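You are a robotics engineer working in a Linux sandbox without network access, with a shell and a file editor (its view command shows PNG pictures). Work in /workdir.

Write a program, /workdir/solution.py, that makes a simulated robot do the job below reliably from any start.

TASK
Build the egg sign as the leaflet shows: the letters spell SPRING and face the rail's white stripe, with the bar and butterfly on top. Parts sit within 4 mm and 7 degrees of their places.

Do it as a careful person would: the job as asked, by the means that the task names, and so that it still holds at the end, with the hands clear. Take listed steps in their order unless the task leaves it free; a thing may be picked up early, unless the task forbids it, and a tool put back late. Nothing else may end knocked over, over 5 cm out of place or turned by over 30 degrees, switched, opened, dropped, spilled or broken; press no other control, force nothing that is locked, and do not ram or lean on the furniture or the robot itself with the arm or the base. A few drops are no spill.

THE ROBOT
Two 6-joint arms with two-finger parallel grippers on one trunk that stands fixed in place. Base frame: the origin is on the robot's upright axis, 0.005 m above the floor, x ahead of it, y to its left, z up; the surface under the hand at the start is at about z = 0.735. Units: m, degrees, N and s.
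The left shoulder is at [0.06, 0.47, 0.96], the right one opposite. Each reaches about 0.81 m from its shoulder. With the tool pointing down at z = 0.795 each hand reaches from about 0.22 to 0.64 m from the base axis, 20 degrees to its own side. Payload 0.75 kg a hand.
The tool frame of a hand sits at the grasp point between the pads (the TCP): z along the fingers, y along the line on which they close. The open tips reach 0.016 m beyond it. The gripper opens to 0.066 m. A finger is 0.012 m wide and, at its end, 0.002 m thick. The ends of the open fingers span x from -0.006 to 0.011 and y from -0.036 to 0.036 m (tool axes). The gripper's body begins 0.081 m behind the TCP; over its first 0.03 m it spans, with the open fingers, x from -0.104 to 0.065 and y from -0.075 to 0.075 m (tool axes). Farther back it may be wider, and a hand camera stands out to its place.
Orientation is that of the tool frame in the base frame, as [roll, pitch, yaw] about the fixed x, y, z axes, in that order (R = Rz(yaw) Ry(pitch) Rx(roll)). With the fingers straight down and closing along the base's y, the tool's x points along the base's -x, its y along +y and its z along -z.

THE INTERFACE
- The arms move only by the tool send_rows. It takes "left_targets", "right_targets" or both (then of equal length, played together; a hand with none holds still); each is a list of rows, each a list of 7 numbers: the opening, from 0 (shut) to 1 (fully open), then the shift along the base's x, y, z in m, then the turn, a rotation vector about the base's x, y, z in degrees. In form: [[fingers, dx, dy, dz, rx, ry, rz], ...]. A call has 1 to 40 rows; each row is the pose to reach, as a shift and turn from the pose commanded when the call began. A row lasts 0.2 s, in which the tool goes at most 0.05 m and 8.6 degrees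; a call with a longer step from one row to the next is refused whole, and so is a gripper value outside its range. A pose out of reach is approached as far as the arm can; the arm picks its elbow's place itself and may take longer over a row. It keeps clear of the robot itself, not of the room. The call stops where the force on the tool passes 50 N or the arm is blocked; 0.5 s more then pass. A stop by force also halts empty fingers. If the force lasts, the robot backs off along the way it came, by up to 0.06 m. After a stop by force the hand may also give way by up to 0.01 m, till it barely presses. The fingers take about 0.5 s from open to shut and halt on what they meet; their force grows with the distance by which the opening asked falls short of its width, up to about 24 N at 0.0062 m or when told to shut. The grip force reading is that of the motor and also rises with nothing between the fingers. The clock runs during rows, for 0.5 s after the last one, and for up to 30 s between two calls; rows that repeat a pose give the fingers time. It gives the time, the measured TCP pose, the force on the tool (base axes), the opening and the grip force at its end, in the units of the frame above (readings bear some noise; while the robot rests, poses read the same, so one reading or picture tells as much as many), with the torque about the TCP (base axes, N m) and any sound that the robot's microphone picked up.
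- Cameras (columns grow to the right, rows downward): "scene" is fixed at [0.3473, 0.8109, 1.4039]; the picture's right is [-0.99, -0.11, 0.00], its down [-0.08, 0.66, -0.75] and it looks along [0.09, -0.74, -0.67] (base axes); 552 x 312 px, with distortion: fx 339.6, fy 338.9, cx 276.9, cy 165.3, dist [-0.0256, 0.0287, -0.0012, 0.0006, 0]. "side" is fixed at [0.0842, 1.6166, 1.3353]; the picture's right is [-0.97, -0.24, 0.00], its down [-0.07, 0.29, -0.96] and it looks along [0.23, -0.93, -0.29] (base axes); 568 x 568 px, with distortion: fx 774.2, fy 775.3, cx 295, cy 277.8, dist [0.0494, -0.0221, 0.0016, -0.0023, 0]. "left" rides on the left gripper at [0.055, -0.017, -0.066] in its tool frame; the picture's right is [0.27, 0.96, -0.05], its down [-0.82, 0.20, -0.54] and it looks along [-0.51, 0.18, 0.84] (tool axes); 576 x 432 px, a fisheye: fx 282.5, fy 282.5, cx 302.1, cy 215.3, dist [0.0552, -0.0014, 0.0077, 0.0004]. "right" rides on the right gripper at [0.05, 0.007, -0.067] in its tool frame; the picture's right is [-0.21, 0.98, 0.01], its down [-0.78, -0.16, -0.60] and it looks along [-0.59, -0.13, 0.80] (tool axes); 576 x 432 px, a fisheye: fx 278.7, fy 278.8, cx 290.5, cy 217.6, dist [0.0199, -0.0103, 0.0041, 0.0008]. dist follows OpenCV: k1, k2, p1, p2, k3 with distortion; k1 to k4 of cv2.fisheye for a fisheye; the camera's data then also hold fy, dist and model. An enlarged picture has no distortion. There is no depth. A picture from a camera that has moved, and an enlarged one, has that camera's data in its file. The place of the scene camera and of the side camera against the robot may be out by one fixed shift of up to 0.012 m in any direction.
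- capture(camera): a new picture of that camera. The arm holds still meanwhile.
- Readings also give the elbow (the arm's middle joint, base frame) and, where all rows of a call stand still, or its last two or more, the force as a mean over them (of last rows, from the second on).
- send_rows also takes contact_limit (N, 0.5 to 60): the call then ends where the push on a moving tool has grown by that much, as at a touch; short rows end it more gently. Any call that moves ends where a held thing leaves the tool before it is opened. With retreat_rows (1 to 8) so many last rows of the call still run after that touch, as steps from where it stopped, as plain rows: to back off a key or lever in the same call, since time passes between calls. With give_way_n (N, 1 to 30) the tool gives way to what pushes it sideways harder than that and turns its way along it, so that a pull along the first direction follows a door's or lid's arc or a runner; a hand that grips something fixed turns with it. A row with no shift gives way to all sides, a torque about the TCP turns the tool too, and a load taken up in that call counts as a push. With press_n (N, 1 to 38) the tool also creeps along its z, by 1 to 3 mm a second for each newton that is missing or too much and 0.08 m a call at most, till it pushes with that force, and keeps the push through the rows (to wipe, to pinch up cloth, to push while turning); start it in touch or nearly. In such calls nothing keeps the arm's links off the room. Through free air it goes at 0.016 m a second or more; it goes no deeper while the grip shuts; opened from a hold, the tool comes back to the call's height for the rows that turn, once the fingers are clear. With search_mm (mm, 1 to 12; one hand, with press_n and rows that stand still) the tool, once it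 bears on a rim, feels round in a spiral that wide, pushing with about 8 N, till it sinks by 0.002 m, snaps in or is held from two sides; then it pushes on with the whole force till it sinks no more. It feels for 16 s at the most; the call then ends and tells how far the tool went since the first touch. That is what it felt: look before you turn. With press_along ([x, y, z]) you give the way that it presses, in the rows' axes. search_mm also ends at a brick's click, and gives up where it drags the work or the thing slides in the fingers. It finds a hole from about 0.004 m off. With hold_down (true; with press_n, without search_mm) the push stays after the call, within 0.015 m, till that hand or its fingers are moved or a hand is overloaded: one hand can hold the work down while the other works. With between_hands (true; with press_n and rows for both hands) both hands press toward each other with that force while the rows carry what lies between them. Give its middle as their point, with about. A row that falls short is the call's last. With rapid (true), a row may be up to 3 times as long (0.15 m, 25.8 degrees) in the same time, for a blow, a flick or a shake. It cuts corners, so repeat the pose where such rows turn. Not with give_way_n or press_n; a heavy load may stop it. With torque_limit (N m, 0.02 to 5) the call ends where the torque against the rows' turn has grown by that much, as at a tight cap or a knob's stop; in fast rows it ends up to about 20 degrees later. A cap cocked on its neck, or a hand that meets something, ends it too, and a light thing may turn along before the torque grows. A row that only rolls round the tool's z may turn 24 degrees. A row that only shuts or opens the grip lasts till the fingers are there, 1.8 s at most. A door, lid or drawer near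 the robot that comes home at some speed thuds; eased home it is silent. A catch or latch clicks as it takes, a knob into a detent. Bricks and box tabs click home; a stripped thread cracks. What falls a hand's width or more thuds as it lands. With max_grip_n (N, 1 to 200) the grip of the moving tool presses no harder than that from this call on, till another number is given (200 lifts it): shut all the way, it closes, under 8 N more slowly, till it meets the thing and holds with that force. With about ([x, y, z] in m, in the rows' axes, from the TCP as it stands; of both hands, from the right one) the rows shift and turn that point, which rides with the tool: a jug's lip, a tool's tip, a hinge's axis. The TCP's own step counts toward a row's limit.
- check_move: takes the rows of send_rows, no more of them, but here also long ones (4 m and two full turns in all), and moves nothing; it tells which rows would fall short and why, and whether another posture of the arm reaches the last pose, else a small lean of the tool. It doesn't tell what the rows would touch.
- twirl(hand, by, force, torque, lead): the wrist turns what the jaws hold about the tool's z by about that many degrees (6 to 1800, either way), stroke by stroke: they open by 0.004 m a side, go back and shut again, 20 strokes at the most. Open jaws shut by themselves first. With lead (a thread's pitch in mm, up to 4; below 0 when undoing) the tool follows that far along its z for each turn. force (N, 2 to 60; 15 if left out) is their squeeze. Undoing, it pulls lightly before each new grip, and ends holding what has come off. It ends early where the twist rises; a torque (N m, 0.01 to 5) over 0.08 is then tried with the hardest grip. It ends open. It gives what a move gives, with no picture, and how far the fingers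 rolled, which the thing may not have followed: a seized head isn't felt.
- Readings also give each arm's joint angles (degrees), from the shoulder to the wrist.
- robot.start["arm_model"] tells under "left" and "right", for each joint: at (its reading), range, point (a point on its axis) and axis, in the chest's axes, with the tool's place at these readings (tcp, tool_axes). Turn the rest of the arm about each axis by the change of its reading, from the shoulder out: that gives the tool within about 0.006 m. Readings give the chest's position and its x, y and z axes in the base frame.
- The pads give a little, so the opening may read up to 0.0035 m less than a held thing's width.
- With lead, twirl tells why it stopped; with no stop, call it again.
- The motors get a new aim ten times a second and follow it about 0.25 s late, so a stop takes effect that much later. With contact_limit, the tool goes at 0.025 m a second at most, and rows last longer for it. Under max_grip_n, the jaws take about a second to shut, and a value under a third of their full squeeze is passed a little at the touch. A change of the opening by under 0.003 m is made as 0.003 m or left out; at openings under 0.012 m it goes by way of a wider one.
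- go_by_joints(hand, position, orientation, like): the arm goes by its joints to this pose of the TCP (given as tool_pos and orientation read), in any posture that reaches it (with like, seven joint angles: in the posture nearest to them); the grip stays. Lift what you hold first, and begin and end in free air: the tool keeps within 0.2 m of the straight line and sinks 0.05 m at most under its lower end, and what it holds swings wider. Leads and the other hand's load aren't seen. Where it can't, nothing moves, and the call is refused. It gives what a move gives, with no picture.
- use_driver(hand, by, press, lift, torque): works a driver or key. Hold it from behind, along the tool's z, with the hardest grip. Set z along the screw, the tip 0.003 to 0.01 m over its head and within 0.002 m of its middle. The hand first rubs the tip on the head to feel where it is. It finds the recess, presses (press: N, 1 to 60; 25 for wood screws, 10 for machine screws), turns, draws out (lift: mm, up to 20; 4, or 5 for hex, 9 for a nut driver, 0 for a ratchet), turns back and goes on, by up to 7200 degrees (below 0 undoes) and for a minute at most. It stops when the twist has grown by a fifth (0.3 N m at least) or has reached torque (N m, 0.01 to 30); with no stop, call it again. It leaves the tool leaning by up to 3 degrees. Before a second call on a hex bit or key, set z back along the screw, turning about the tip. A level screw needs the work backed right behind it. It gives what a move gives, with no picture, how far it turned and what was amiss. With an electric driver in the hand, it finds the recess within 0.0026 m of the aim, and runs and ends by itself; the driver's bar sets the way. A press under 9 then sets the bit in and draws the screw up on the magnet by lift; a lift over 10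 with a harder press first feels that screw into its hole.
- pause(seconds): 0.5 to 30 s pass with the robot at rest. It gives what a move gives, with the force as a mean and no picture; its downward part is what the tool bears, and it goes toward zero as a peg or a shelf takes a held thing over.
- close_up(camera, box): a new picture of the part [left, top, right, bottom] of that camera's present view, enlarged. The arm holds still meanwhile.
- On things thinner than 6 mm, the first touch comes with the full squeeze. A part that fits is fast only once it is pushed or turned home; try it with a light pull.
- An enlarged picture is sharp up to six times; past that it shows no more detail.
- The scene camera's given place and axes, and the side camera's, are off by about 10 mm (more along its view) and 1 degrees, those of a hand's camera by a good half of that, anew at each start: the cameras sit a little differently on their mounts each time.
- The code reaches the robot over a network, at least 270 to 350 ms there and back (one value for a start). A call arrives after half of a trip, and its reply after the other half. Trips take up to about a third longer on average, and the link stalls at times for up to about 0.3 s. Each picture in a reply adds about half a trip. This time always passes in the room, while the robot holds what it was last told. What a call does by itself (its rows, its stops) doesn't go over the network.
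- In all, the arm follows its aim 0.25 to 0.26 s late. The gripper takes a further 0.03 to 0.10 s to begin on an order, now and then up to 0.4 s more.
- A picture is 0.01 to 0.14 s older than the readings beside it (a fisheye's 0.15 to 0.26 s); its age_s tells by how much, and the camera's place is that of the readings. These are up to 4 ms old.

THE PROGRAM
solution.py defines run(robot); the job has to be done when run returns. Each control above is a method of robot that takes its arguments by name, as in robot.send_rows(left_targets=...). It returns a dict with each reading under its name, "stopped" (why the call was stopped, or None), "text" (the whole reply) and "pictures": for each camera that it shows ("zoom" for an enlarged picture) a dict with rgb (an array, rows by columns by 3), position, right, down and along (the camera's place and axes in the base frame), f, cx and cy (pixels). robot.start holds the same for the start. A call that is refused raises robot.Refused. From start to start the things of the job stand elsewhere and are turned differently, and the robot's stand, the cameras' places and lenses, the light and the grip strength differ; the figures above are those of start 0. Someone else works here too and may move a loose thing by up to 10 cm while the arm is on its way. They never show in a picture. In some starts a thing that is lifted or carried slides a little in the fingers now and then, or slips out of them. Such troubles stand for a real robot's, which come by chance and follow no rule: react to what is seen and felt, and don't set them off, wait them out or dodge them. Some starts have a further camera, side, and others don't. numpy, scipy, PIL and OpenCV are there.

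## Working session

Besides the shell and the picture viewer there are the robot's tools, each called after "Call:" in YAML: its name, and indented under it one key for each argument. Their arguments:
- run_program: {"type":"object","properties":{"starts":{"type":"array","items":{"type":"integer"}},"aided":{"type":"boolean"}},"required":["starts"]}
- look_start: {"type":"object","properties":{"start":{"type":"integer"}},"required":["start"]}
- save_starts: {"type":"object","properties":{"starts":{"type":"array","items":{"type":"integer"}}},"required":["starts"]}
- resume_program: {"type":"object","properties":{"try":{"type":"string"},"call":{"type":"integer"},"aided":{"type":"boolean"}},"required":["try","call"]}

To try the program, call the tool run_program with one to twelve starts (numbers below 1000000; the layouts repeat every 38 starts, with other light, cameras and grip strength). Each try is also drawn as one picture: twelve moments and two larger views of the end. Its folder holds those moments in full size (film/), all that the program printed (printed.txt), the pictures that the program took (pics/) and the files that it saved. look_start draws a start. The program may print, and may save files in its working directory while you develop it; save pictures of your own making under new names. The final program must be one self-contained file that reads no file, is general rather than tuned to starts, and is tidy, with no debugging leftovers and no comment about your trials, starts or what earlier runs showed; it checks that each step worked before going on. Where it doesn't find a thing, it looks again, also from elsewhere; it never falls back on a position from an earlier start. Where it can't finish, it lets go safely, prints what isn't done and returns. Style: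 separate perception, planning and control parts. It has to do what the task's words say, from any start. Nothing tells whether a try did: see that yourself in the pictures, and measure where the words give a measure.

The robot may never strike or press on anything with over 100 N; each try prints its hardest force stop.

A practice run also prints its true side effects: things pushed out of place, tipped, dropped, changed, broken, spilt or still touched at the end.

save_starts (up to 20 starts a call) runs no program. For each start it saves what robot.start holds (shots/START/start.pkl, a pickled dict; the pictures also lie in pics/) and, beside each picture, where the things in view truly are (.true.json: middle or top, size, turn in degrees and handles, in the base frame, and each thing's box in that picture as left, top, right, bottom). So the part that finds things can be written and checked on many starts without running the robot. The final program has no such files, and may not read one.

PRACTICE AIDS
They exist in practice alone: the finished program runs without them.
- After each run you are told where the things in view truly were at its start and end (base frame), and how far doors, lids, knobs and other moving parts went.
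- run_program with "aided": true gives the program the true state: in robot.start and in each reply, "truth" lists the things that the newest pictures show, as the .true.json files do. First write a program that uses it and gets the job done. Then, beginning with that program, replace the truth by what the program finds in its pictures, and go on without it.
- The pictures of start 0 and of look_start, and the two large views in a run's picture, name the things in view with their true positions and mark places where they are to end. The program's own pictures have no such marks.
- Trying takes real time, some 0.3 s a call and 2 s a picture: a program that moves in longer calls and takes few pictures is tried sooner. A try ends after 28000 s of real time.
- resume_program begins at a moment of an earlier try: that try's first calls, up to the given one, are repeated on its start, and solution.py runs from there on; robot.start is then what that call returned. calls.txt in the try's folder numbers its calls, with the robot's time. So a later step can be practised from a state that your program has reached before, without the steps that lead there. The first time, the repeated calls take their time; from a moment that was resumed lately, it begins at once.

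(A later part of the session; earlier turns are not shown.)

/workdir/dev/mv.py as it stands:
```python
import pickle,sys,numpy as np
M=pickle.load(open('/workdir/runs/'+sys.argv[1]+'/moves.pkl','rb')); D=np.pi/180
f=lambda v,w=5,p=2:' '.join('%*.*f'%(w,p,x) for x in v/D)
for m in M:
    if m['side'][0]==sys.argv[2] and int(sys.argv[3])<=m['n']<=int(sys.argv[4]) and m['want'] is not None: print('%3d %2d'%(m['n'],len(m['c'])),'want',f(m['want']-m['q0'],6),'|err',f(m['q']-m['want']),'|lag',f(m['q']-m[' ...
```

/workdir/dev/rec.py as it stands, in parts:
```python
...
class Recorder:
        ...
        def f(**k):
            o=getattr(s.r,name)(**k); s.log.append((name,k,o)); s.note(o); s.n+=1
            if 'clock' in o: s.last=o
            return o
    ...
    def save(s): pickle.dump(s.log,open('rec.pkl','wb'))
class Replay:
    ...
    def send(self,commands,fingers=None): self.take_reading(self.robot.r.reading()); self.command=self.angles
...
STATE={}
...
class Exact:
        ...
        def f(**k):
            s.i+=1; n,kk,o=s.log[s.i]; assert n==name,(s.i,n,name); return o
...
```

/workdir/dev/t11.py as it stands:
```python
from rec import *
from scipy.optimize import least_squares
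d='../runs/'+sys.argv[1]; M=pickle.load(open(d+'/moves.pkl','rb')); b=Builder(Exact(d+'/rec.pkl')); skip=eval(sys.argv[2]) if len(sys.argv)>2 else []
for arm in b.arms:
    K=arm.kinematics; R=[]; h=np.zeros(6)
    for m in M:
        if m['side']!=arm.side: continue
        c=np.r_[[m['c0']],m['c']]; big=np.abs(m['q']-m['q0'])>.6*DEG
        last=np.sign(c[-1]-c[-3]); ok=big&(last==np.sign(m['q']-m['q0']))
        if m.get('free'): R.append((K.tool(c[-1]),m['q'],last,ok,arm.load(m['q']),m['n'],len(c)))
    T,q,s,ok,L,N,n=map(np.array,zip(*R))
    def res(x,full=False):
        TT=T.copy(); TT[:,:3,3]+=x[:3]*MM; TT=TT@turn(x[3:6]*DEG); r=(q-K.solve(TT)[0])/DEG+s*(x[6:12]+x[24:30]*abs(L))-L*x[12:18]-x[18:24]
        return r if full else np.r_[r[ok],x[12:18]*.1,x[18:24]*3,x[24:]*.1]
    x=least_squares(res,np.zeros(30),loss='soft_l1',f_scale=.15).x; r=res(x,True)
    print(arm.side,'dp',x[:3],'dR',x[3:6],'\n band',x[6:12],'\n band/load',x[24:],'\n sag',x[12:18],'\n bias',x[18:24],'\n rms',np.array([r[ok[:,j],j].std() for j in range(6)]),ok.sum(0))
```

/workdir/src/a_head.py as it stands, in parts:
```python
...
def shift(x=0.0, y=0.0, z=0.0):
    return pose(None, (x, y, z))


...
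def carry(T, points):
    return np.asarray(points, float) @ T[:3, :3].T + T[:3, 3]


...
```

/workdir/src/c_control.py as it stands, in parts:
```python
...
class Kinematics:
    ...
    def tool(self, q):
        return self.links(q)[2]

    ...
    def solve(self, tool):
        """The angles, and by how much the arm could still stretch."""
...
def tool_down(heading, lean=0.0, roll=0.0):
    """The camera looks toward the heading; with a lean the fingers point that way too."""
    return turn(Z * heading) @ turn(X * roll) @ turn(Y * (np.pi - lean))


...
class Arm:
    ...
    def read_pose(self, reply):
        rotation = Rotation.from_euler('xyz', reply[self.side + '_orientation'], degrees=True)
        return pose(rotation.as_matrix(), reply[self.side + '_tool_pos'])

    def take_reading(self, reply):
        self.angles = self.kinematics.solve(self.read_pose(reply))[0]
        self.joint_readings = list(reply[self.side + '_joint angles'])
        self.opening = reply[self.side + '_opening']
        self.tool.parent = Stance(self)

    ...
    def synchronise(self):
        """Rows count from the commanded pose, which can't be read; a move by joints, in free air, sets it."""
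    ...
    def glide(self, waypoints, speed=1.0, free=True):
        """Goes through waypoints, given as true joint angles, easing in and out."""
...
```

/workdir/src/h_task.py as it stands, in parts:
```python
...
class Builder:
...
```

Call:
run_program:
  starts: [0,5]
  aided: true

```text
start 0: the program ran to its end; ended at 508 s after 322 calls; force stops 0; side effects: the hand isn't clear of sg spindle1; picture: runs/015_start0/film.png
truly, at the start (base frame, m): slotted sign rail middle [0.473, 0.08, 0.749], turned -149.0 degrees; top bar middle [0.44, 0.433, 0.759], turned 170.0 degrees; wooden butterfly middle [0.534, 0.336, 0.788], turned -99.0 degrees; beaded spindle middle [0.334, 0.367, 0.815], turned -84.0 degrees; beaded spindle middle [0.429, 0.352, 0.815], turned 118.0 degrees; letter egg middle [0.447, -0.198, 0.783], turned -91.0 degrees; letter egg middle [0.319, -0.195, 0.783], turned -96.0 degrees; letter egg middle [0.316, -0.352, 0.783], turned -91.0 degrees; letter egg middle [0.445, -0.277, 0.783], turned -91.0 degrees; letter egg middle [0.317, -0.274, 0.783], turned 89.0 degrees; letter egg middle [0.443, -0.356, 0.783], turned 89.0 degrees; letter board middle [0.392, -0.276, 0.748], turned -91.0 degrees; spindle board middle [0.456, 0.386, 0.751], turned -99.0 degrees; spray bottle middle [0.668, -0.303, 0.87], turned -35.0 degrees
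truly, at the end (base frame, m): slotted sign rail middle [0.402, 0.03, 0.749], turned -138.0 degrees; top bar middle [0.44, 0.433, 0.759], turned 170.0 degrees; wooden butterfly middle [0.534, 0.336, 0.788], turned -99.0 degrees; beaded spindle middle [0.334, 0.367, 0.815], turned -84.0 degrees; beaded spindle middle [0.525, 0.141, 0.809], turned 110.0 degrees; letter egg middle [0.384, 0.013, 0.785], turned -140.0 degrees; letter egg middle [0.458, 0.081, 0.785], turned -139.0 degrees; letter egg middle [0.421, 0.047, 0.785], turned -138.0 degrees; letter egg middle [0.443, -0.278, 0.783], turned -92.0 degrees; letter egg middle [0.315, -0.275, 0.783], turned 88.0 degrees; letter egg middle [0.441, -0.357, 0.783], turned 88.0 degrees; spindle board middle [0.456, 0.386, 0.751], turned -99.0 degrees; egg sign leaflet middle [0.811, 0.034, 0.868], turned -99.0 degrees; letter board middle [0.39, -0.277, 0.748], turned -92.0 degrees
483 60

start 5: the program ran to its end; ended at 106 s after 45 calls; force stops 0; side effects: sg s is still touched; picture: runs/015_start5/film.png
truly, at the start (base frame, m): slotted sign rail middle [0.412, -0.042, 0.758], turned 98.0 degrees; top bar middle [0.484, 0.307, 0.765], turned 170.0 degrees; wooden butterfly middle [0.528, 0.215, 0.794], turned 94.0 degrees; beaded spindle middle [0.342, 0.202, 0.819], turned 138.0 degrees; beaded spindle middle [0.43, 0.208, 0.819], turned 73.0 degrees; letter egg middle [0.342, -0.442, 0.79], turned -89.0 degrees; letter egg middle [0.339, -0.297, 0.79], turned -89.0 degrees; letter egg middle [0.46, -0.439, 0.79], turned 91.0 degrees; letter egg middle [0.34, -0.37, 0.79], turned -89.0 degrees; letter egg middle [0.456, -0.294, 0.79], turned 91.0 degrees; letter egg middle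 [0.458, -0.367, 0.79], turned -87.0 degrees; letter board middle [0.409, -0.368, 0.758], turned -89.0 degrees; spindle board middle [0.447, 0.244, 0.761], turned -86.0 degrees; spray bottle middle [0.704, -0.422, 0.88], turned 65.0 degrees
truly, at the end (base frame, m): slotted sign rail middle [0.412, -0.042, 0.758], turned 98.0 degrees; top bar middle [0.484, 0.307, 0.765], turned 170.0 degrees; wooden butterfly middle [0.528, 0.215, 0.794], turned 94.0 degrees; beaded spindle middle [0.342, 0.202, 0.819], turned 138.0 degrees; beaded spindle middle [0.43, 0.208, 0.819], turned 73.0 degrees; letter egg middle [0.347, -0.444, 0.852], turned -89.0 degrees; letter egg middle [0.339, -0.298, 0.79], turned -88.0 degrees; letter egg middle [0.461, -0.44, 0.79], turned 92.0 degrees; letter egg middle [0.341, -0.37, 0.79], turned -88.0 degrees; letter egg middle [0.457, -0.294, 0.79], turned 92.0 degrees; letter egg middle [0.459, -0.367, 0.79], turned -86.0 degrees; letter board middle [0.41, -0.368, 0.758], turned -88.0 degrees; spray bottle middle [0.704, -0.422, 0.88], turned 65.0 degrees
Traceback (most recent call last):
  File "solution.py", line 13, in run
    b.take(tr); b.put(tr); log(report(b.world,r.truth,[w.rail,step.part]))
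                ~~~~~^^^^
  File "/workdir/src/h_task.py", line 187, in put
    self.watch(arm.other, spot, goal()[:3, 1], [goal(), goal(above + 0.05)])
    ~~~~~~~~~~^^^^^^^^^^^^^^^^^^^^^^^^^^^^^^^^^^^^^^^^^^^^^^^^^^^^^^^^^^^^^^
  File "/workdir/src/h_task.py", line 82, in watch
    self.travel(arm, goal)
    ~~~~~~~~~~~^^^^^^^^^^^
  File "/workdir/src/h_task.py", line 37, in travel
    arm.glide(waypoints)
    ~~~~~~~~~^^^^^^^^^^^
  File "/workdir/src/c_control.py", line 272, in glide
    self.follow(np.array([np.interp(done, work, column) for column in points.T]).T, free)
    ~~~~~~~~~~~^^^^^^^^^^^^^^^^^^^^^^^^^^^^^^^^^^^^^^^^^^^^^^^^^^^^^^^^^^^^^^^^^^^^^^^^^^
  File "/workdir/dev/rec.py", line 64, in _f
    def _f(self,path,free=True): self._want=path[-1]; _follow(self,path,free); MOVES[-1].update(free=free,heading=self.heading)
                                                      ~~~~~~~^^^^^^^^^^^^^^^^
  File "/workdir/src/c_control.py", line 253, in follow
    self.send(np.array(commands))
    ~~~~~~~~~^^^^^^^^^^^^^^^^^^^^
  File "/workdir/dev/rec.py", line 67, in _s
    try: return _send(self,commands,fingers,**k)
                ~~~~~^^^^^^^^^^^^^^^^^^^^^^^^^^^
  File "/workdir/src/c_control.py", line 235, in send
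    reply = self.robot.send_rows(**{self.side + '_targets': rows.tolist()})
  File "/workdir/dev/rec.py", line 12, in f
    o=getattr(s.r,name)(**k); s.log.append((name,k,o)); s.note(o); s.n+=1
Refused: row 20 steps farther than a row can; nothing moved
71 13
```

```bash
cd /workdir; for d in $(ls -d runs/* | tail -2); do echo $d; grep -v 'shut\|lifted\|scores' $d/log.txt; done
```

```text
runs/015_start0
#23 rai -2,6,-5/0 | let 2,3,-5/0 | spi -7,8,-5/1 | bar -6,14,-11/-1 tilt 89/0
#26 egg -1,4,-0/0 | egg -1,2,-0/3 | egg 0,1,-0/0 | egg 0,3,-0/-0 | egg 0,2,-0/1 | egg 1,4,-0/0 n=5
#37 grip 0.4,-2.4,0.7/-0.3,-0.3,-0.3 op41.0 F-0,-1,1
#41 slid -8.5,-8.6,1.3/-0.3,0.5,-0.8 op35.6 F6,-2,1
#47 rail -9.5,-11.4,0.4/-0.0,0.0,-1.5
#47 rai -3,7,-2/1 | let -0,3,-1/0 | spi -6,9,-2/1 | bar -8,13,-8/-1 tilt 90/0
#47 == egg S side=right cost=4
#56 grip 0.3,-0.6,-0.3/0.3,-0.3,-0.2 op24.8 F1,1,2
#80 hover 0.3,-1.7,-0.0/0.2,0.3,0.1 op8.6 F2,2,0 height=2.882
#81 enter -0.9,-0.5,-0.2/0.4,0.5,0.1 op8.6 F1,1,3
#85 blocked -0.6,-0.7,-0.4/0.4,0.5,0.3 op8.6 F1,1,3
#98 hover 1.4,0.8,-0.0/0.9,0.7,0.4 op8.6 F3,4,-2 height=2.708
#99 enter 0.2,0.9,3.6/0.9,0.9,-0.1 op8.6 F0,-1,1
#100 home -0.5,0.5,-0.4/0.3,-0.1,-0.1 op8.6 F-2,-0,3
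#104 seen -0.8,-0.0,-0.4/-0.1,0.3,-0.3 op8.6 F-2,-0,3
#111 rai -3,4,-2/1 | egg -3,3,-2/0
#111 == egg P side=right cost=0.3926
#114 look lost=['letter board']
#121 grip 0.9,0.1,0.0/0.0,-0.1,-0.0 op24.5 F0,1,1
#144 hover 0.1,0.4,-0.0/-0.2,0.4,0.5 op8.6 F1,1,0 height=-0.4409
#145 enter 0.2,0.8,0.6/-0.0,0.4,0.6 op8.6 F-2,-2,0
#146 home -0.3,0.4,-0.6/0.2,0.1,-0.1 op8.6 F-6,-7,4
#150 seen -1.6,0.0,-0.6/0.7,0.3,1.6 op8.6 F-6,-7,4
#157 rai -3,2,-2/1 | egg -2,3,-1/0
#157 == egg R side=right cost=0.04938
#165 grip -0.8,-0.6,-0.3/-0.3,0.1,-0.1 op24.5 F0,-0,1
#184 hover -0.1,-0.1,-0.0/0.4,0.2,0.4 op8.6 F0,-1,0 height=6.59
#185 enter -0.6,-0.6,-0.1/0.3,0.3,0.3 op8.6 F-2,-4,4
#189 blocked -0.6,-0.8,-0.4/0.3,0.3,0.4 op8.6 F-2,-4,4
#194 hover -0.4,0.3,-0.0/0.7,0.2,0.5 op8.6 F-0,-0,-1 height=1.372
#195 enter -0.9,-0.8,-0.1/0.6,0.2,0.4 op8.6 F-2,-3,5
#199 blocked -0.7,-0.7,-0.2/0.7,0.2,0.3 op8.6 F-2,-3,5
#205 hover 0.2,0.1,-0.0/0.5,0.4,0.2 op8.6 F4,5,-1 height=0.0878
#206 enter -0.1,0.6,0.5/0.8,0.3,0.3 op8.6 F-0,-0,1
#210 blocked -0.2,0.4,1.0/0.8,0.4,0.3 op8.6 F-0,-0,1
#223 hover -1.4,-0.6,-0.0/1.0,0.5,0.1 op8.6 F1,1,-1 height=5.929
#224 enter -2.7,-1.1,-2.0/0.6,1.0,0.5 op8.6 F-2,-3,4
#228 blocked -2.9,-0.7,-2.0/0.6,1.0,0.5 op8.6 F-2,-3,4
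#230 home -1.6,-1.3,-1.1/0.2,0.6,-0.3 op8.6 F-1,0,3
#234 seen -1.1,0.4,-1.0/0.1,0.8,-0.6 op8.6 F-1,0,3
#241 rai -2,1,-2/1 | egg -1,1,-1/0
#241 == spindle 1 side=left cost=0
#250 grip -0.3,-0.7,-0.6/-0.2,-0.1,-0.2 op33.5 F0,-1,2
#259 look lost=['spindle 1']
#265 look lost=['spindle 1']
#273 hover -0.3,0.8,-0.0/-0.3,0.2,0.2 op15.8 F2,-2,6 height=2.502
#274 enter -1.0,1.3,-2.4/-0.1,0.4,0.3 op15.8 F2,-0,9
#278 look lost=['spindle 1']
#278 blocked -1.2,1.3,-2.5/-0.2,0.4,0.2 op15.8 F2,-0,9
#291 hover 1.1,0.5,-0.0/-1.0,0.5,-0.2 op15.8 F3,-2,-1 height=2.686
#292 enter 1.6,0.5,-1.4/-1.0,0.4,-0.1 op15.8 F-4,2,2
#296 look lost=['spindle 1']
#296 blocked 1.1,0.3,-1.1/-1.0,0.4,-0.2 op15.8 F-4,2,2
#309 hover -0.5,-1.1,-0.0/-1.7,1.2,0.5 op15.8 F5,-2,1 height=6.032
#310 enter 0.4,-1.0,3.2/-1.9,1.0,0.7 op15.8 F-2,2,-0
#311 home -0.6,-0.1,-0.2/-0.0,0.0,-0.2 op15.8 F0,-0,3
#315 look lost=['spindle 1']
#315 seen -0.5,-0.2,-0.3/-0.0,0.0,-0.2 op15.8 F0,-0,3
#322 rai -3,2,-2/0 | spi -3,4,-2/0
runs/015_start5
#23 rai -1,1,-2/-0 | let 0,-0,-2/0 | spi -2,1,-2/0 | bar -2,2,-2/0 tilt 4/3
#26 egg 1,-1,-2/1 | egg -0,1,-2/1 | egg 1,-0,-2/1 | egg 1,1,-2/0 | egg 1,1,-2/0 | egg 1,1,-2/-1 n=6
#26 == egg S side=right cost=0
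#39 grip 1.7,-0.6,-0.4/0.1,-0.2,-0.4 op23.6 F1,1,1
```

```bash
cd /workdir/dev && export OMP_NUM_THREADS=1 && sed -i "s/if m\['n'\] not in skip and m\['want'\] is not None/if m.get('free')/" t11.py && python t11.py 015_start0 && python mv.py 015_start0 r 60 100
```

```text
left dp [-0.717 -0.512 -0.139] dR [ 0.126 -0.004  0.076] 
 band [ 0.48  -0.154  0.855  0.23   0.141  0.247] 
 band/load [ 0.     0.984 -0.74  -0.377 -0.198  0.   ] 
 sag [-0.     1.475  0.749  0.632  0.265 -0.   ] 
 bias [ 0.022 -0.02   0.004 -0.008 -0.049 -0.   ] 
 rms [0.098 0.104 0.253 0.166 0.217 0.223] [12 23 22 16 25 22]
right dp [-0.363  0.141  0.193] dR [-0.012 -0.062 -0.104] 
 band [ 0.391  0.168  0.661  0.19  -0.057  0.224] 
 band/load [ 0.     0.617 -0.71  -1.137  0.149  0.   ] 
 sag [0.    1.559 0.671 0.926 0.71  0.   ] 
 bias [-0.021 -0.048  0.019  0.016  0.056 -0.   ] 
 rms [0.113 0.156 0.288 0.213 0.267 0.283] [12 32 30 27 33 37]
 61 14 want  25.59  18.93 -34.51 -12.35  10.02  77.63 |err -0.12  0.42 -0.21  0.23 -0.24 -0.51 |lag -0.40  0.94  0.74  0.27 -0.04 -0.59
 66  8 want  -0.02   2.26   2.72   0.25  -4.33   0.09 |err  0.16 -0.31  0.56  0.01 -0.36  0.09 |lag -0.24  0.51  0.73 -0.19 -0.23 -0.28
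 67  4 want   0.00   0.00   0.00  -0.39  -0.70   0.24 |err -0.04  0.21  0.05  0.04  0.33 -0.24 |lag -0.28  0.71  0.78  0.22  0.21 -0.58
 68  4 want   0.00   0.00  -0.41   0.00   0.00   0.21 |err -0.00 -0.00  0.26 -0.08 -0.04 -0.09 |lag -0.28  0.71  1.14  0.15  0.17 -0.52
 73  4 want   0.00   0.00  -0.16   0.00   0.00   0.14 |err  0.04  0.06 -0.54 -0.10  0.35 -0.07 |lag -0.24  0.77  0.51  0.05  0.52 -0.53
 74  4 want   0.00   0.00   0.11   0.00   0.00   0.15 |err -0.03 -0.01 -0.06  0.09 -0.29  0.16 |lag -0.28  0.76  0.50  0.14  0.24 -0.32
 75  4 want   0.00   0.00   0.37   0.00   0.00  -0.25 |err -0.01  0.04  0.03  0.01 -0.44  0.23 |lag -0.29  0.81  0.55  0.14 -0.20  0.41
 76  4 want   0.00   0.00   0.43   0.00   0.00  -0.17 |err  0.10 -0.02 -0.01 -0.27  0.50  0.13 |lag -0.19  0.79  0.53 -0.12  0.29  0.46
 77  4 want   0.00   0.00   0.00   0.00  -0.49   0.00 |err -0.04  0.16 -0.27  0.29  0.74 -0.25 |lag -0.22  0.95  0.27  0.17  0.77  0.21
 78  4 want   0.00   0.00   0.00  -0.11  -0.49  -0.13 |err  0.01 -0.03  0.06 -0.29  0.16  0.09 |lag -0.22  0.92  0.32 -0.09  0.46  0.49
 79  4 want   0.11   0.00   0.00   0.00  -0.21   0.00 |err  0.05 -0.01  0.02  0.25 -0.27 -0.37 |lag -0.33  0.91  0.35  0.17  0.09  0.11
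 80  4 want   0.00   0.00   0.27  -0.38   0.00   0.58 |err  0.04  0.03 -0.02  0.17 -0.26  0.04 |lag -0.29  0.95  0.52  0.26 -0.18 -0.35
 81  4 want   0.00   0.62   0.00   0.00   0.00   0.00 |err -0.01 -0.42  0.11 -0.37 -0.02  0.16 |lag -0.30  0.23  0.63 -0.11 -0.20 -0.19
 86  4 want   0.00  -0.49   0.00   0.00   0.00   0.00 |err  0.02  0.31 -0.06 -0.02  0.55  0.05 |lag -0.28  2.48  0.57 -0.13  0.35 -0.14
 91  4 want   0.00   0.00   0.00   0.00  -0.33   0.00 |err  0.00 -0.30 -0.21 -0.02 -0.30  0.06 |lag -0.28  2.18  0.36 -0.15 -0.03 -0.08
 92  4 want   0.00   0.00   0.49   0.00   0.00   0.00 |err -0.01  0.02 -0.54  0.03  0.13 -0.02 |lag -0.29  2.20 -0.01 -0.12  0.10 -0.10
 93  4 want   0.00   0.00   0.41   0.00   0.00   0.00 |err  0.01 -0.02 -0.09  0.03 -0.19 -0.00 |lag -0.28  2.18  0.20 -0.09 -0.09 -0.11
 94  4 want   0.00   0.00   0.29   0.00   0.00  -0.27 |err  0.11 -0.01 -0.28  0.15  0.50 -0.35 |lag -0.17  2.18 -0.02  0.05  0.41  0.08
 95  4 want   0.00   0.00   0.00  -0.40  -0.23   0.46 |err  0.01 -0.06  0.22 -0.19  0.20  0.10 |lag -0.17  2.11  0.20 -0.03  0.38 -0.31
 96  4 want   0.06   0.00   0.00   0.00  -0.41   0.12 |err -0.05  0.05 -0.10  0.03 -0.08  0.05 |lag -0.40  2.17  0.10 -0.00  0.16 -0.32
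 97  4 want   0.00   0.00   0.18   0.00   0.00   0.33 |err  0.14  0.04  0.10  0.02 -0.26  0.30 |lag -0.26  2.21  0.24  0.01 -0.10 -0.05
 98  4 want   0.00   0.00   0.17  -0.27   0.00  -0.49 |err  0.01 -0.03 -0.11  0.14  0.43  0.18 |lag -0.25  2.19  0.07  0.23  0.33  0.52
 99  4 want   0.00   0.61   0.00   0.00   0.00   0.00 |err -0.02 -0.03  0.12 -0.20 -0.53 -0.41 |lag -0.27  0.61  0.19  0.03 -0.20  0.10
100  8 want  -0.57   0.87   0.77   1.49  -2.00  -0.88 |err -0.04  0.02 -0.55 -0.04  0.77 -0.20 |lag  0.33  0.66 -0.42 -0.25  0.98  0.23
```

```bash
cd /workdir && cp solution.py dev/main1.py && cat > solution.py <<'E'
import sys; sys.path.insert(0,'/workdir/dev')
from rec import *
def run(robot):
    r=Recorder(robot); STATE['r']=r; b=Builder(r); a=b.arms[1]; a.synchronise()
    a.glide([a.kinematics.solve(shift(.42,-.05,.95)@tool_down(50*DEG,10*DEG))[0]])
    def series(name,f,n=10):
        Q=[];P=[]
        for i in range(n): o=f(i); a.take_reading(o); Q.append(a.angles/DEG); P.append(carry(a.read_pose(o),(0,0,.06))/MM)
        print(name,'dq',np.diff(Q,axis=0).std(0).round(2),'tip',np.std(P,axis=0).round(2),'bend',(np.array(Q)[:,4]-np.mean(Q,0)[4]).round(2))
    z=[1,0,0,0,0,0,0]
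    series('pause',lambda i:r.pause(seconds=1),4)
    series('zero1',lambda i:r.send_rows(right_targets=[z]))
    series('zero4',lambda i:r.send_rows(right_targets=[z]*4))
    series('tiny1',lambda i:r.send_rows(right_targets=[[1,0,0,1e-5*(-1)**i,0,0,0]]))
    series('1mm',lambda i:r.send_rows(right_targets=[[1,0,0,1e-3*(-1)**i,0,0,0]]))
    series('1mm+hold',lambda i:r.send_rows(right_targets=[[1,0,0,1e-3*(-1)**i,0,0,0]]*5))
    series('loop',lambda i:r.send_rows(right_targets=[[1,0,0,.003,0,0,0],z]))
    series('loop+hold',lambda i:r.send_rows(right_targets=[[1,0,0,.003,0,0,0],z,z,z,z]))
    series('bigloop',lambda i:r.send_rows(right_targets=[[1,0,0,h,0,0,0] for h in (.015,.03,.02,.01,.004,.001,0)]))
    r.save()
E
```

```text
(no output)
```

Call:
run_program:
  starts: [0]
  aided: true

```text
start 0: the program ran to its end; ended at 131 s after 86 calls; force stops 0; side effects: none; picture: runs/016_start0/film.png
truly, at the start (base frame, m): slotted sign rail middle [0.473, 0.08, 0.749], turned -149.0 degrees; top bar middle [0.44, 0.433, 0.759], turned 170.0 degrees; wooden butterfly middle [0.534, 0.336, 0.788], turned -99.0 degrees; beaded spindle middle [0.334, 0.367, 0.815], turned -84.0 degrees; beaded spindle middle [0.429, 0.352, 0.815], turned 118.0 degrees; letter egg middle [0.447, -0.198, 0.783], turned -91.0 degrees; letter egg middle [0.319, -0.195, 0.783], turned -96.0 degrees; letter egg middle [0.316, -0.352, 0.783], turned -91.0 degrees; letter egg middle [0.445, -0.277, 0.783], turned -91.0 degrees; letter egg middle [0.317, -0.274, 0.783], turned 89.0 degrees; letter egg middle [0.443, -0.356, 0.783], turned 89.0 degrees; letter board middle [0.392, -0.276, 0.748], turned -91.0 degrees; spindle board middle [0.456, 0.386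, 0.751], turned -99.0 degrees; spray bottle middle [0.668, -0.303, 0.87], turned -35.0 degrees
truly, at the end (base frame, m): slotted sign rail middle [0.473, 0.08, 0.749], turned -149.0 degrees; top bar middle [0.44, 0.433, 0.759], turned 170.0 degrees; wooden butterfly middle [0.534, 0.336, 0.788], turned -99.0 degrees; beaded spindle middle [0.334, 0.367, 0.815], turned -84.0 degrees; beaded spindle middle [0.429, 0.352, 0.815], turned 118.0 degrees; letter egg middle [0.447, -0.198, 0.783], turned -91.0 degrees; letter egg middle [0.319, -0.195, 0.783], turned -96.0 degrees; letter egg middle [0.316, -0.352, 0.783], turned -91.0 degrees; letter egg middle [0.445, -0.277, 0.783], turned -91.0 degrees; letter egg middle [0.317, -0.274, 0.783], turned 89.0 degrees; letter egg middle [0.443, -0.356, 0.783], turned 89.0 degrees; letter board middle [0.392, -0.276, 0.748], turned -91.0 degrees; spray bottle middle [0.668, -0.303, 0.87], turned -35.0 degrees; egg sign leaflet middle [0.811, 0.034, 0.868], turned -99.0 degrees; spindle board middle [0.456, 0.386, 0.751], turned -99.0 degrees
pause dq [0. 0. 0. 0. 0. 0.] tip [0. 0. 0.] bend [0. 0. 0. 0.]
zero1 dq [0. 0. 0. 0. 0. 0.] tip [0. 0. 0.] bend [0. 0. 0. 0. 0. 0. 0. 0. 0. 0.]
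zero4 dq [0.   0.01 0.01 0.   0.   0.  ] tip [0.03 0.   0.  ] bend [-0.01  0.    0.    0.    0.    0.    0.    0.    0.    0.  ]
tiny1 dq [0. 0. 0. 0. 0. 0.] tip [0. 0. 0.] bend [0. 0. 0. 0. 0. 0. 0. 0. 0. 0.]
1mm dq [0.01 0.06 0.16 0.01 0.15 0.04] tip [0.3  0.2  0.26] bend [-0.06 -0.14 -0.04 -0.03 -0.04 -0.11 -0.01 -0.12  0.28  0.28]
1mm+hold dq [0.01 0.06 0.1  0.   0.15 0.01] tip [0.41 0.34 0.25] bend [ 0.08 -0.09 -0.11 -0.11  0.15 -0.    0.16 -0.08  0.01  0.01]
loop dq [0.01 0.05 0.08 0.   0.15 0.01] tip [0.43 0.56 0.9 ] bend [-0.4  -0.14 -0.16 -0.16  0.14  0.23  0.27  0.01  0.1   0.11]
loop+hold dq [0.01 0.03 0.07 0.   0.19 0.01] tip [0.43 0.46 0.08] bend [-0.01 -0.29  0.05  0.17  0.18 -0.    0.08  0.13 -0.03 -0.27]
bigloop dq [0.01 0.03 0.41 0.   0.25 0.01] tip [0.51 0.53 1.59] bend [ 0.15  0.06  0.06 -0.16  0.23 -0.21 -0.14 -0.14  0.18 -0.04]
```

```bash
cd /workdir && cat > solution.py <<'E'
import sys; sys.path.insert(0,'/workdir/dev')
from rec import *
def run(robot):
    r=Recorder(robot); STATE['r']=r; b=Builder(r); a=b.arms[1]; a.synchronise()
    a.glide([a.kinematics.solve(shift(.42,-.08,.95)@tool_down(100*DEG,20*DEG))[0]])
    def series(name,f,n=12):
        Q=[];P=[]; f(0)
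        for i in range(n): f(i); Q.append(a.angles/DEG); P.append(carry(a.tool.pose,(0,0,.06))/MM)
        print(name,'sd',np.std(Q,axis=0).round(2),'tip',np.std(P,axis=0).round(2),'bend',(np.array(Q)[:,4]-np.mean(Q,0)[4]).round(2))
    c=a.command.copy(); I=np.eye(6)*DEG
    series('shoulder',lambda i:a.send(c+np.outer([-1.5,-2.2,-.6,-.3,0],I[1])))
    series('shoulder small',lambda i:a.send(c+np.outer([-.3,0],I[1])))
    series('swing',lambda i:a.send(c+np.outer([-.6,-1.1,-.3,-.15,0],I[0])))
    series('bend',lambda i:a.send(c+np.outer([-.6,-1.1,-.5,-.2,0],I[4])))
    series('bend slow',lambda i:a.send(c+np.outer(np.r_[-.6,np.linspace(-1.1,0,12)],I[4])))
    series('bend tiny',lambda i:a.send(c+np.outer([.03*i],I[4])))
    series('bend .1',lambda i:a.send(c+np.outer([.4+.1*i],I[4])))
    series('roll',lambda i:a.send(c+np.outer([-.6,-1.1,-.5,-.2,0],I[5])))
    r.save()
E
```

```text
(no output)
```

Call:
run_program:
  starts: [0]
  aided: true

```text
start 0: the program ran to its end; ended at 190 s after 106 calls; force stops 0; side effects: none; picture: runs/017_start0/film.png
truly, at the start (base frame, m): slotted sign rail middle [0.473, 0.08, 0.749], turned -149.0 degrees; top bar middle [0.44, 0.433, 0.759], turned 170.0 degrees; wooden butterfly middle [0.534, 0.336, 0.788], turned -99.0 degrees; beaded spindle middle [0.334, 0.367, 0.815], turned -84.0 degrees; beaded spindle middle [0.429, 0.352, 0.815], turned 118.0 degrees; letter egg middle [0.447, -0.198, 0.783], turned -91.0 degrees; letter egg middle [0.319, -0.195, 0.783], turned -96.0 degrees; letter egg middle [0.316, -0.352, 0.783], turned -91.0 degrees; letter egg middle [0.445, -0.277, 0.783], turned -91.0 degrees; letter egg middle [0.317, -0.274, 0.783], turned 89.0 degrees; letter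 egg middle [0.443, -0.356, 0.783], turned 89.0 degrees; letter board middle [0.392, -0.276, 0.748], turned -91.0 degrees; spindle board middle [0.456, 0.386, 0.751], turned -99.0 degrees; spray bottle middle [0.668, -0.303, 0.87], turned -35.0 degrees
truly, at the end (base frame, m): slotted sign rail middle [0.473, 0.08, 0.749], turned -149.0 degrees; top bar middle [0.44, 0.433, 0.759], turned 170.0 degrees; wooden butterfly middle [0.534, 0.336, 0.788], turned -99.0 degrees; beaded spindle middle [0.334, 0.367, 0.815], turned -84.0 degrees; beaded spindle middle [0.429, 0.352, 0.815], turned 118.0 degrees; letter egg middle [0.447, -0.198, 0.783], turned -91.0 degrees; letter egg middle [0.319, -0.195, 0.783], turned -96.0 degrees; letter egg middle [0.316, -0.352, 0.783], turned -91.0 degrees; letter egg middle [0.445, -0.277, 0.783], turned -91.0 degrees; letter egg middle [0.317, -0.274, 0.783], turned 89.0 degrees; letter egg middle [0.443, -0.356, 0.783], turned 89.0 degrees; letter board middle [0.392, -0.276, 0.748], turned -91.0 degrees; spray bottle middle [0.668, -0.303, 0.87], turned -35.0 degrees; egg sign leaflet middle [0.811, 0.034, 0.868], turned -99.0 degrees; spindle board middle [0.456, 0.386, 0.751], turned -99.0 degrees
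shoulder sd [0.04 0.14 0.12 0.04 0.15 0.05] tip [0.62 0.68 1.16] bend [-0.11  0.19 -0.02 -0.31 -0.08  0.09  0.18 -0.   -0.02  0.16 -0.22  0.14]
shoulder small sd [0.02 0.02 0.09 0.05 0.22 0.04] tip [0.66 0.32 0.44] bend [ 0.62 -0.06 -0.23 -0.13  0.01 -0.04  0.08 -0.17 -0.05 -0.01 -0.17  0.16]
swing sd [0.06 0.07 0.07 0.09 0.18 0.07] tip [0.76 0.54 0.72] bend [ 0.15 -0.14 -0.29 -0.32  0.07  0.02  0.11  0.24  0.22 -0.   -0.19  0.14]
bend sd [0.04 0.03 0.13 0.06 0.25 0.07] tip [0.95 0.77 0.51] bend [ 0.29  0.22  0.25 -0.35  0.14 -0.3   0.38  0.09 -0.24 -0.06 -0.13 -0.29]
bend slow sd [0.06 0.03 0.13 0.06 0.27 0.11] tip [1.24 0.75 0.7 ] bend [-0.25 -0.13 -0.16  0.07 -0.45  0.2   0.4  -0.06 -0.26  0.12 -0.02  0.54]
bend tiny sd [0.01 0.01 0.02 0.02 0.14 0.01] tip [0.51 0.29 0.02] bend [ 0.14  0.14  0.14  0.14  0.14  0.04  0.04 -0.09 -0.09 -0.2  -0.2  -0.2 ]
bend .1 sd [0.01 0.03 0.21 0.06 0.31 0.04] tip [1.83 1.21 1.13] bend [-0.38 -0.53  0.23 -0.02  0.06  0.02  0.01 -0.02 -0.05 -0.06 -0.09  0.81]
roll sd [0.01 0.03 0.18 0.08 0.21 0.13] tip [0.97 0.8  0.96] bend [ 0.02 -0.01  0.15 -0.27 -0.16 -0.34  0.09  0.    0.08  0.5   0.07 -0.13]
```

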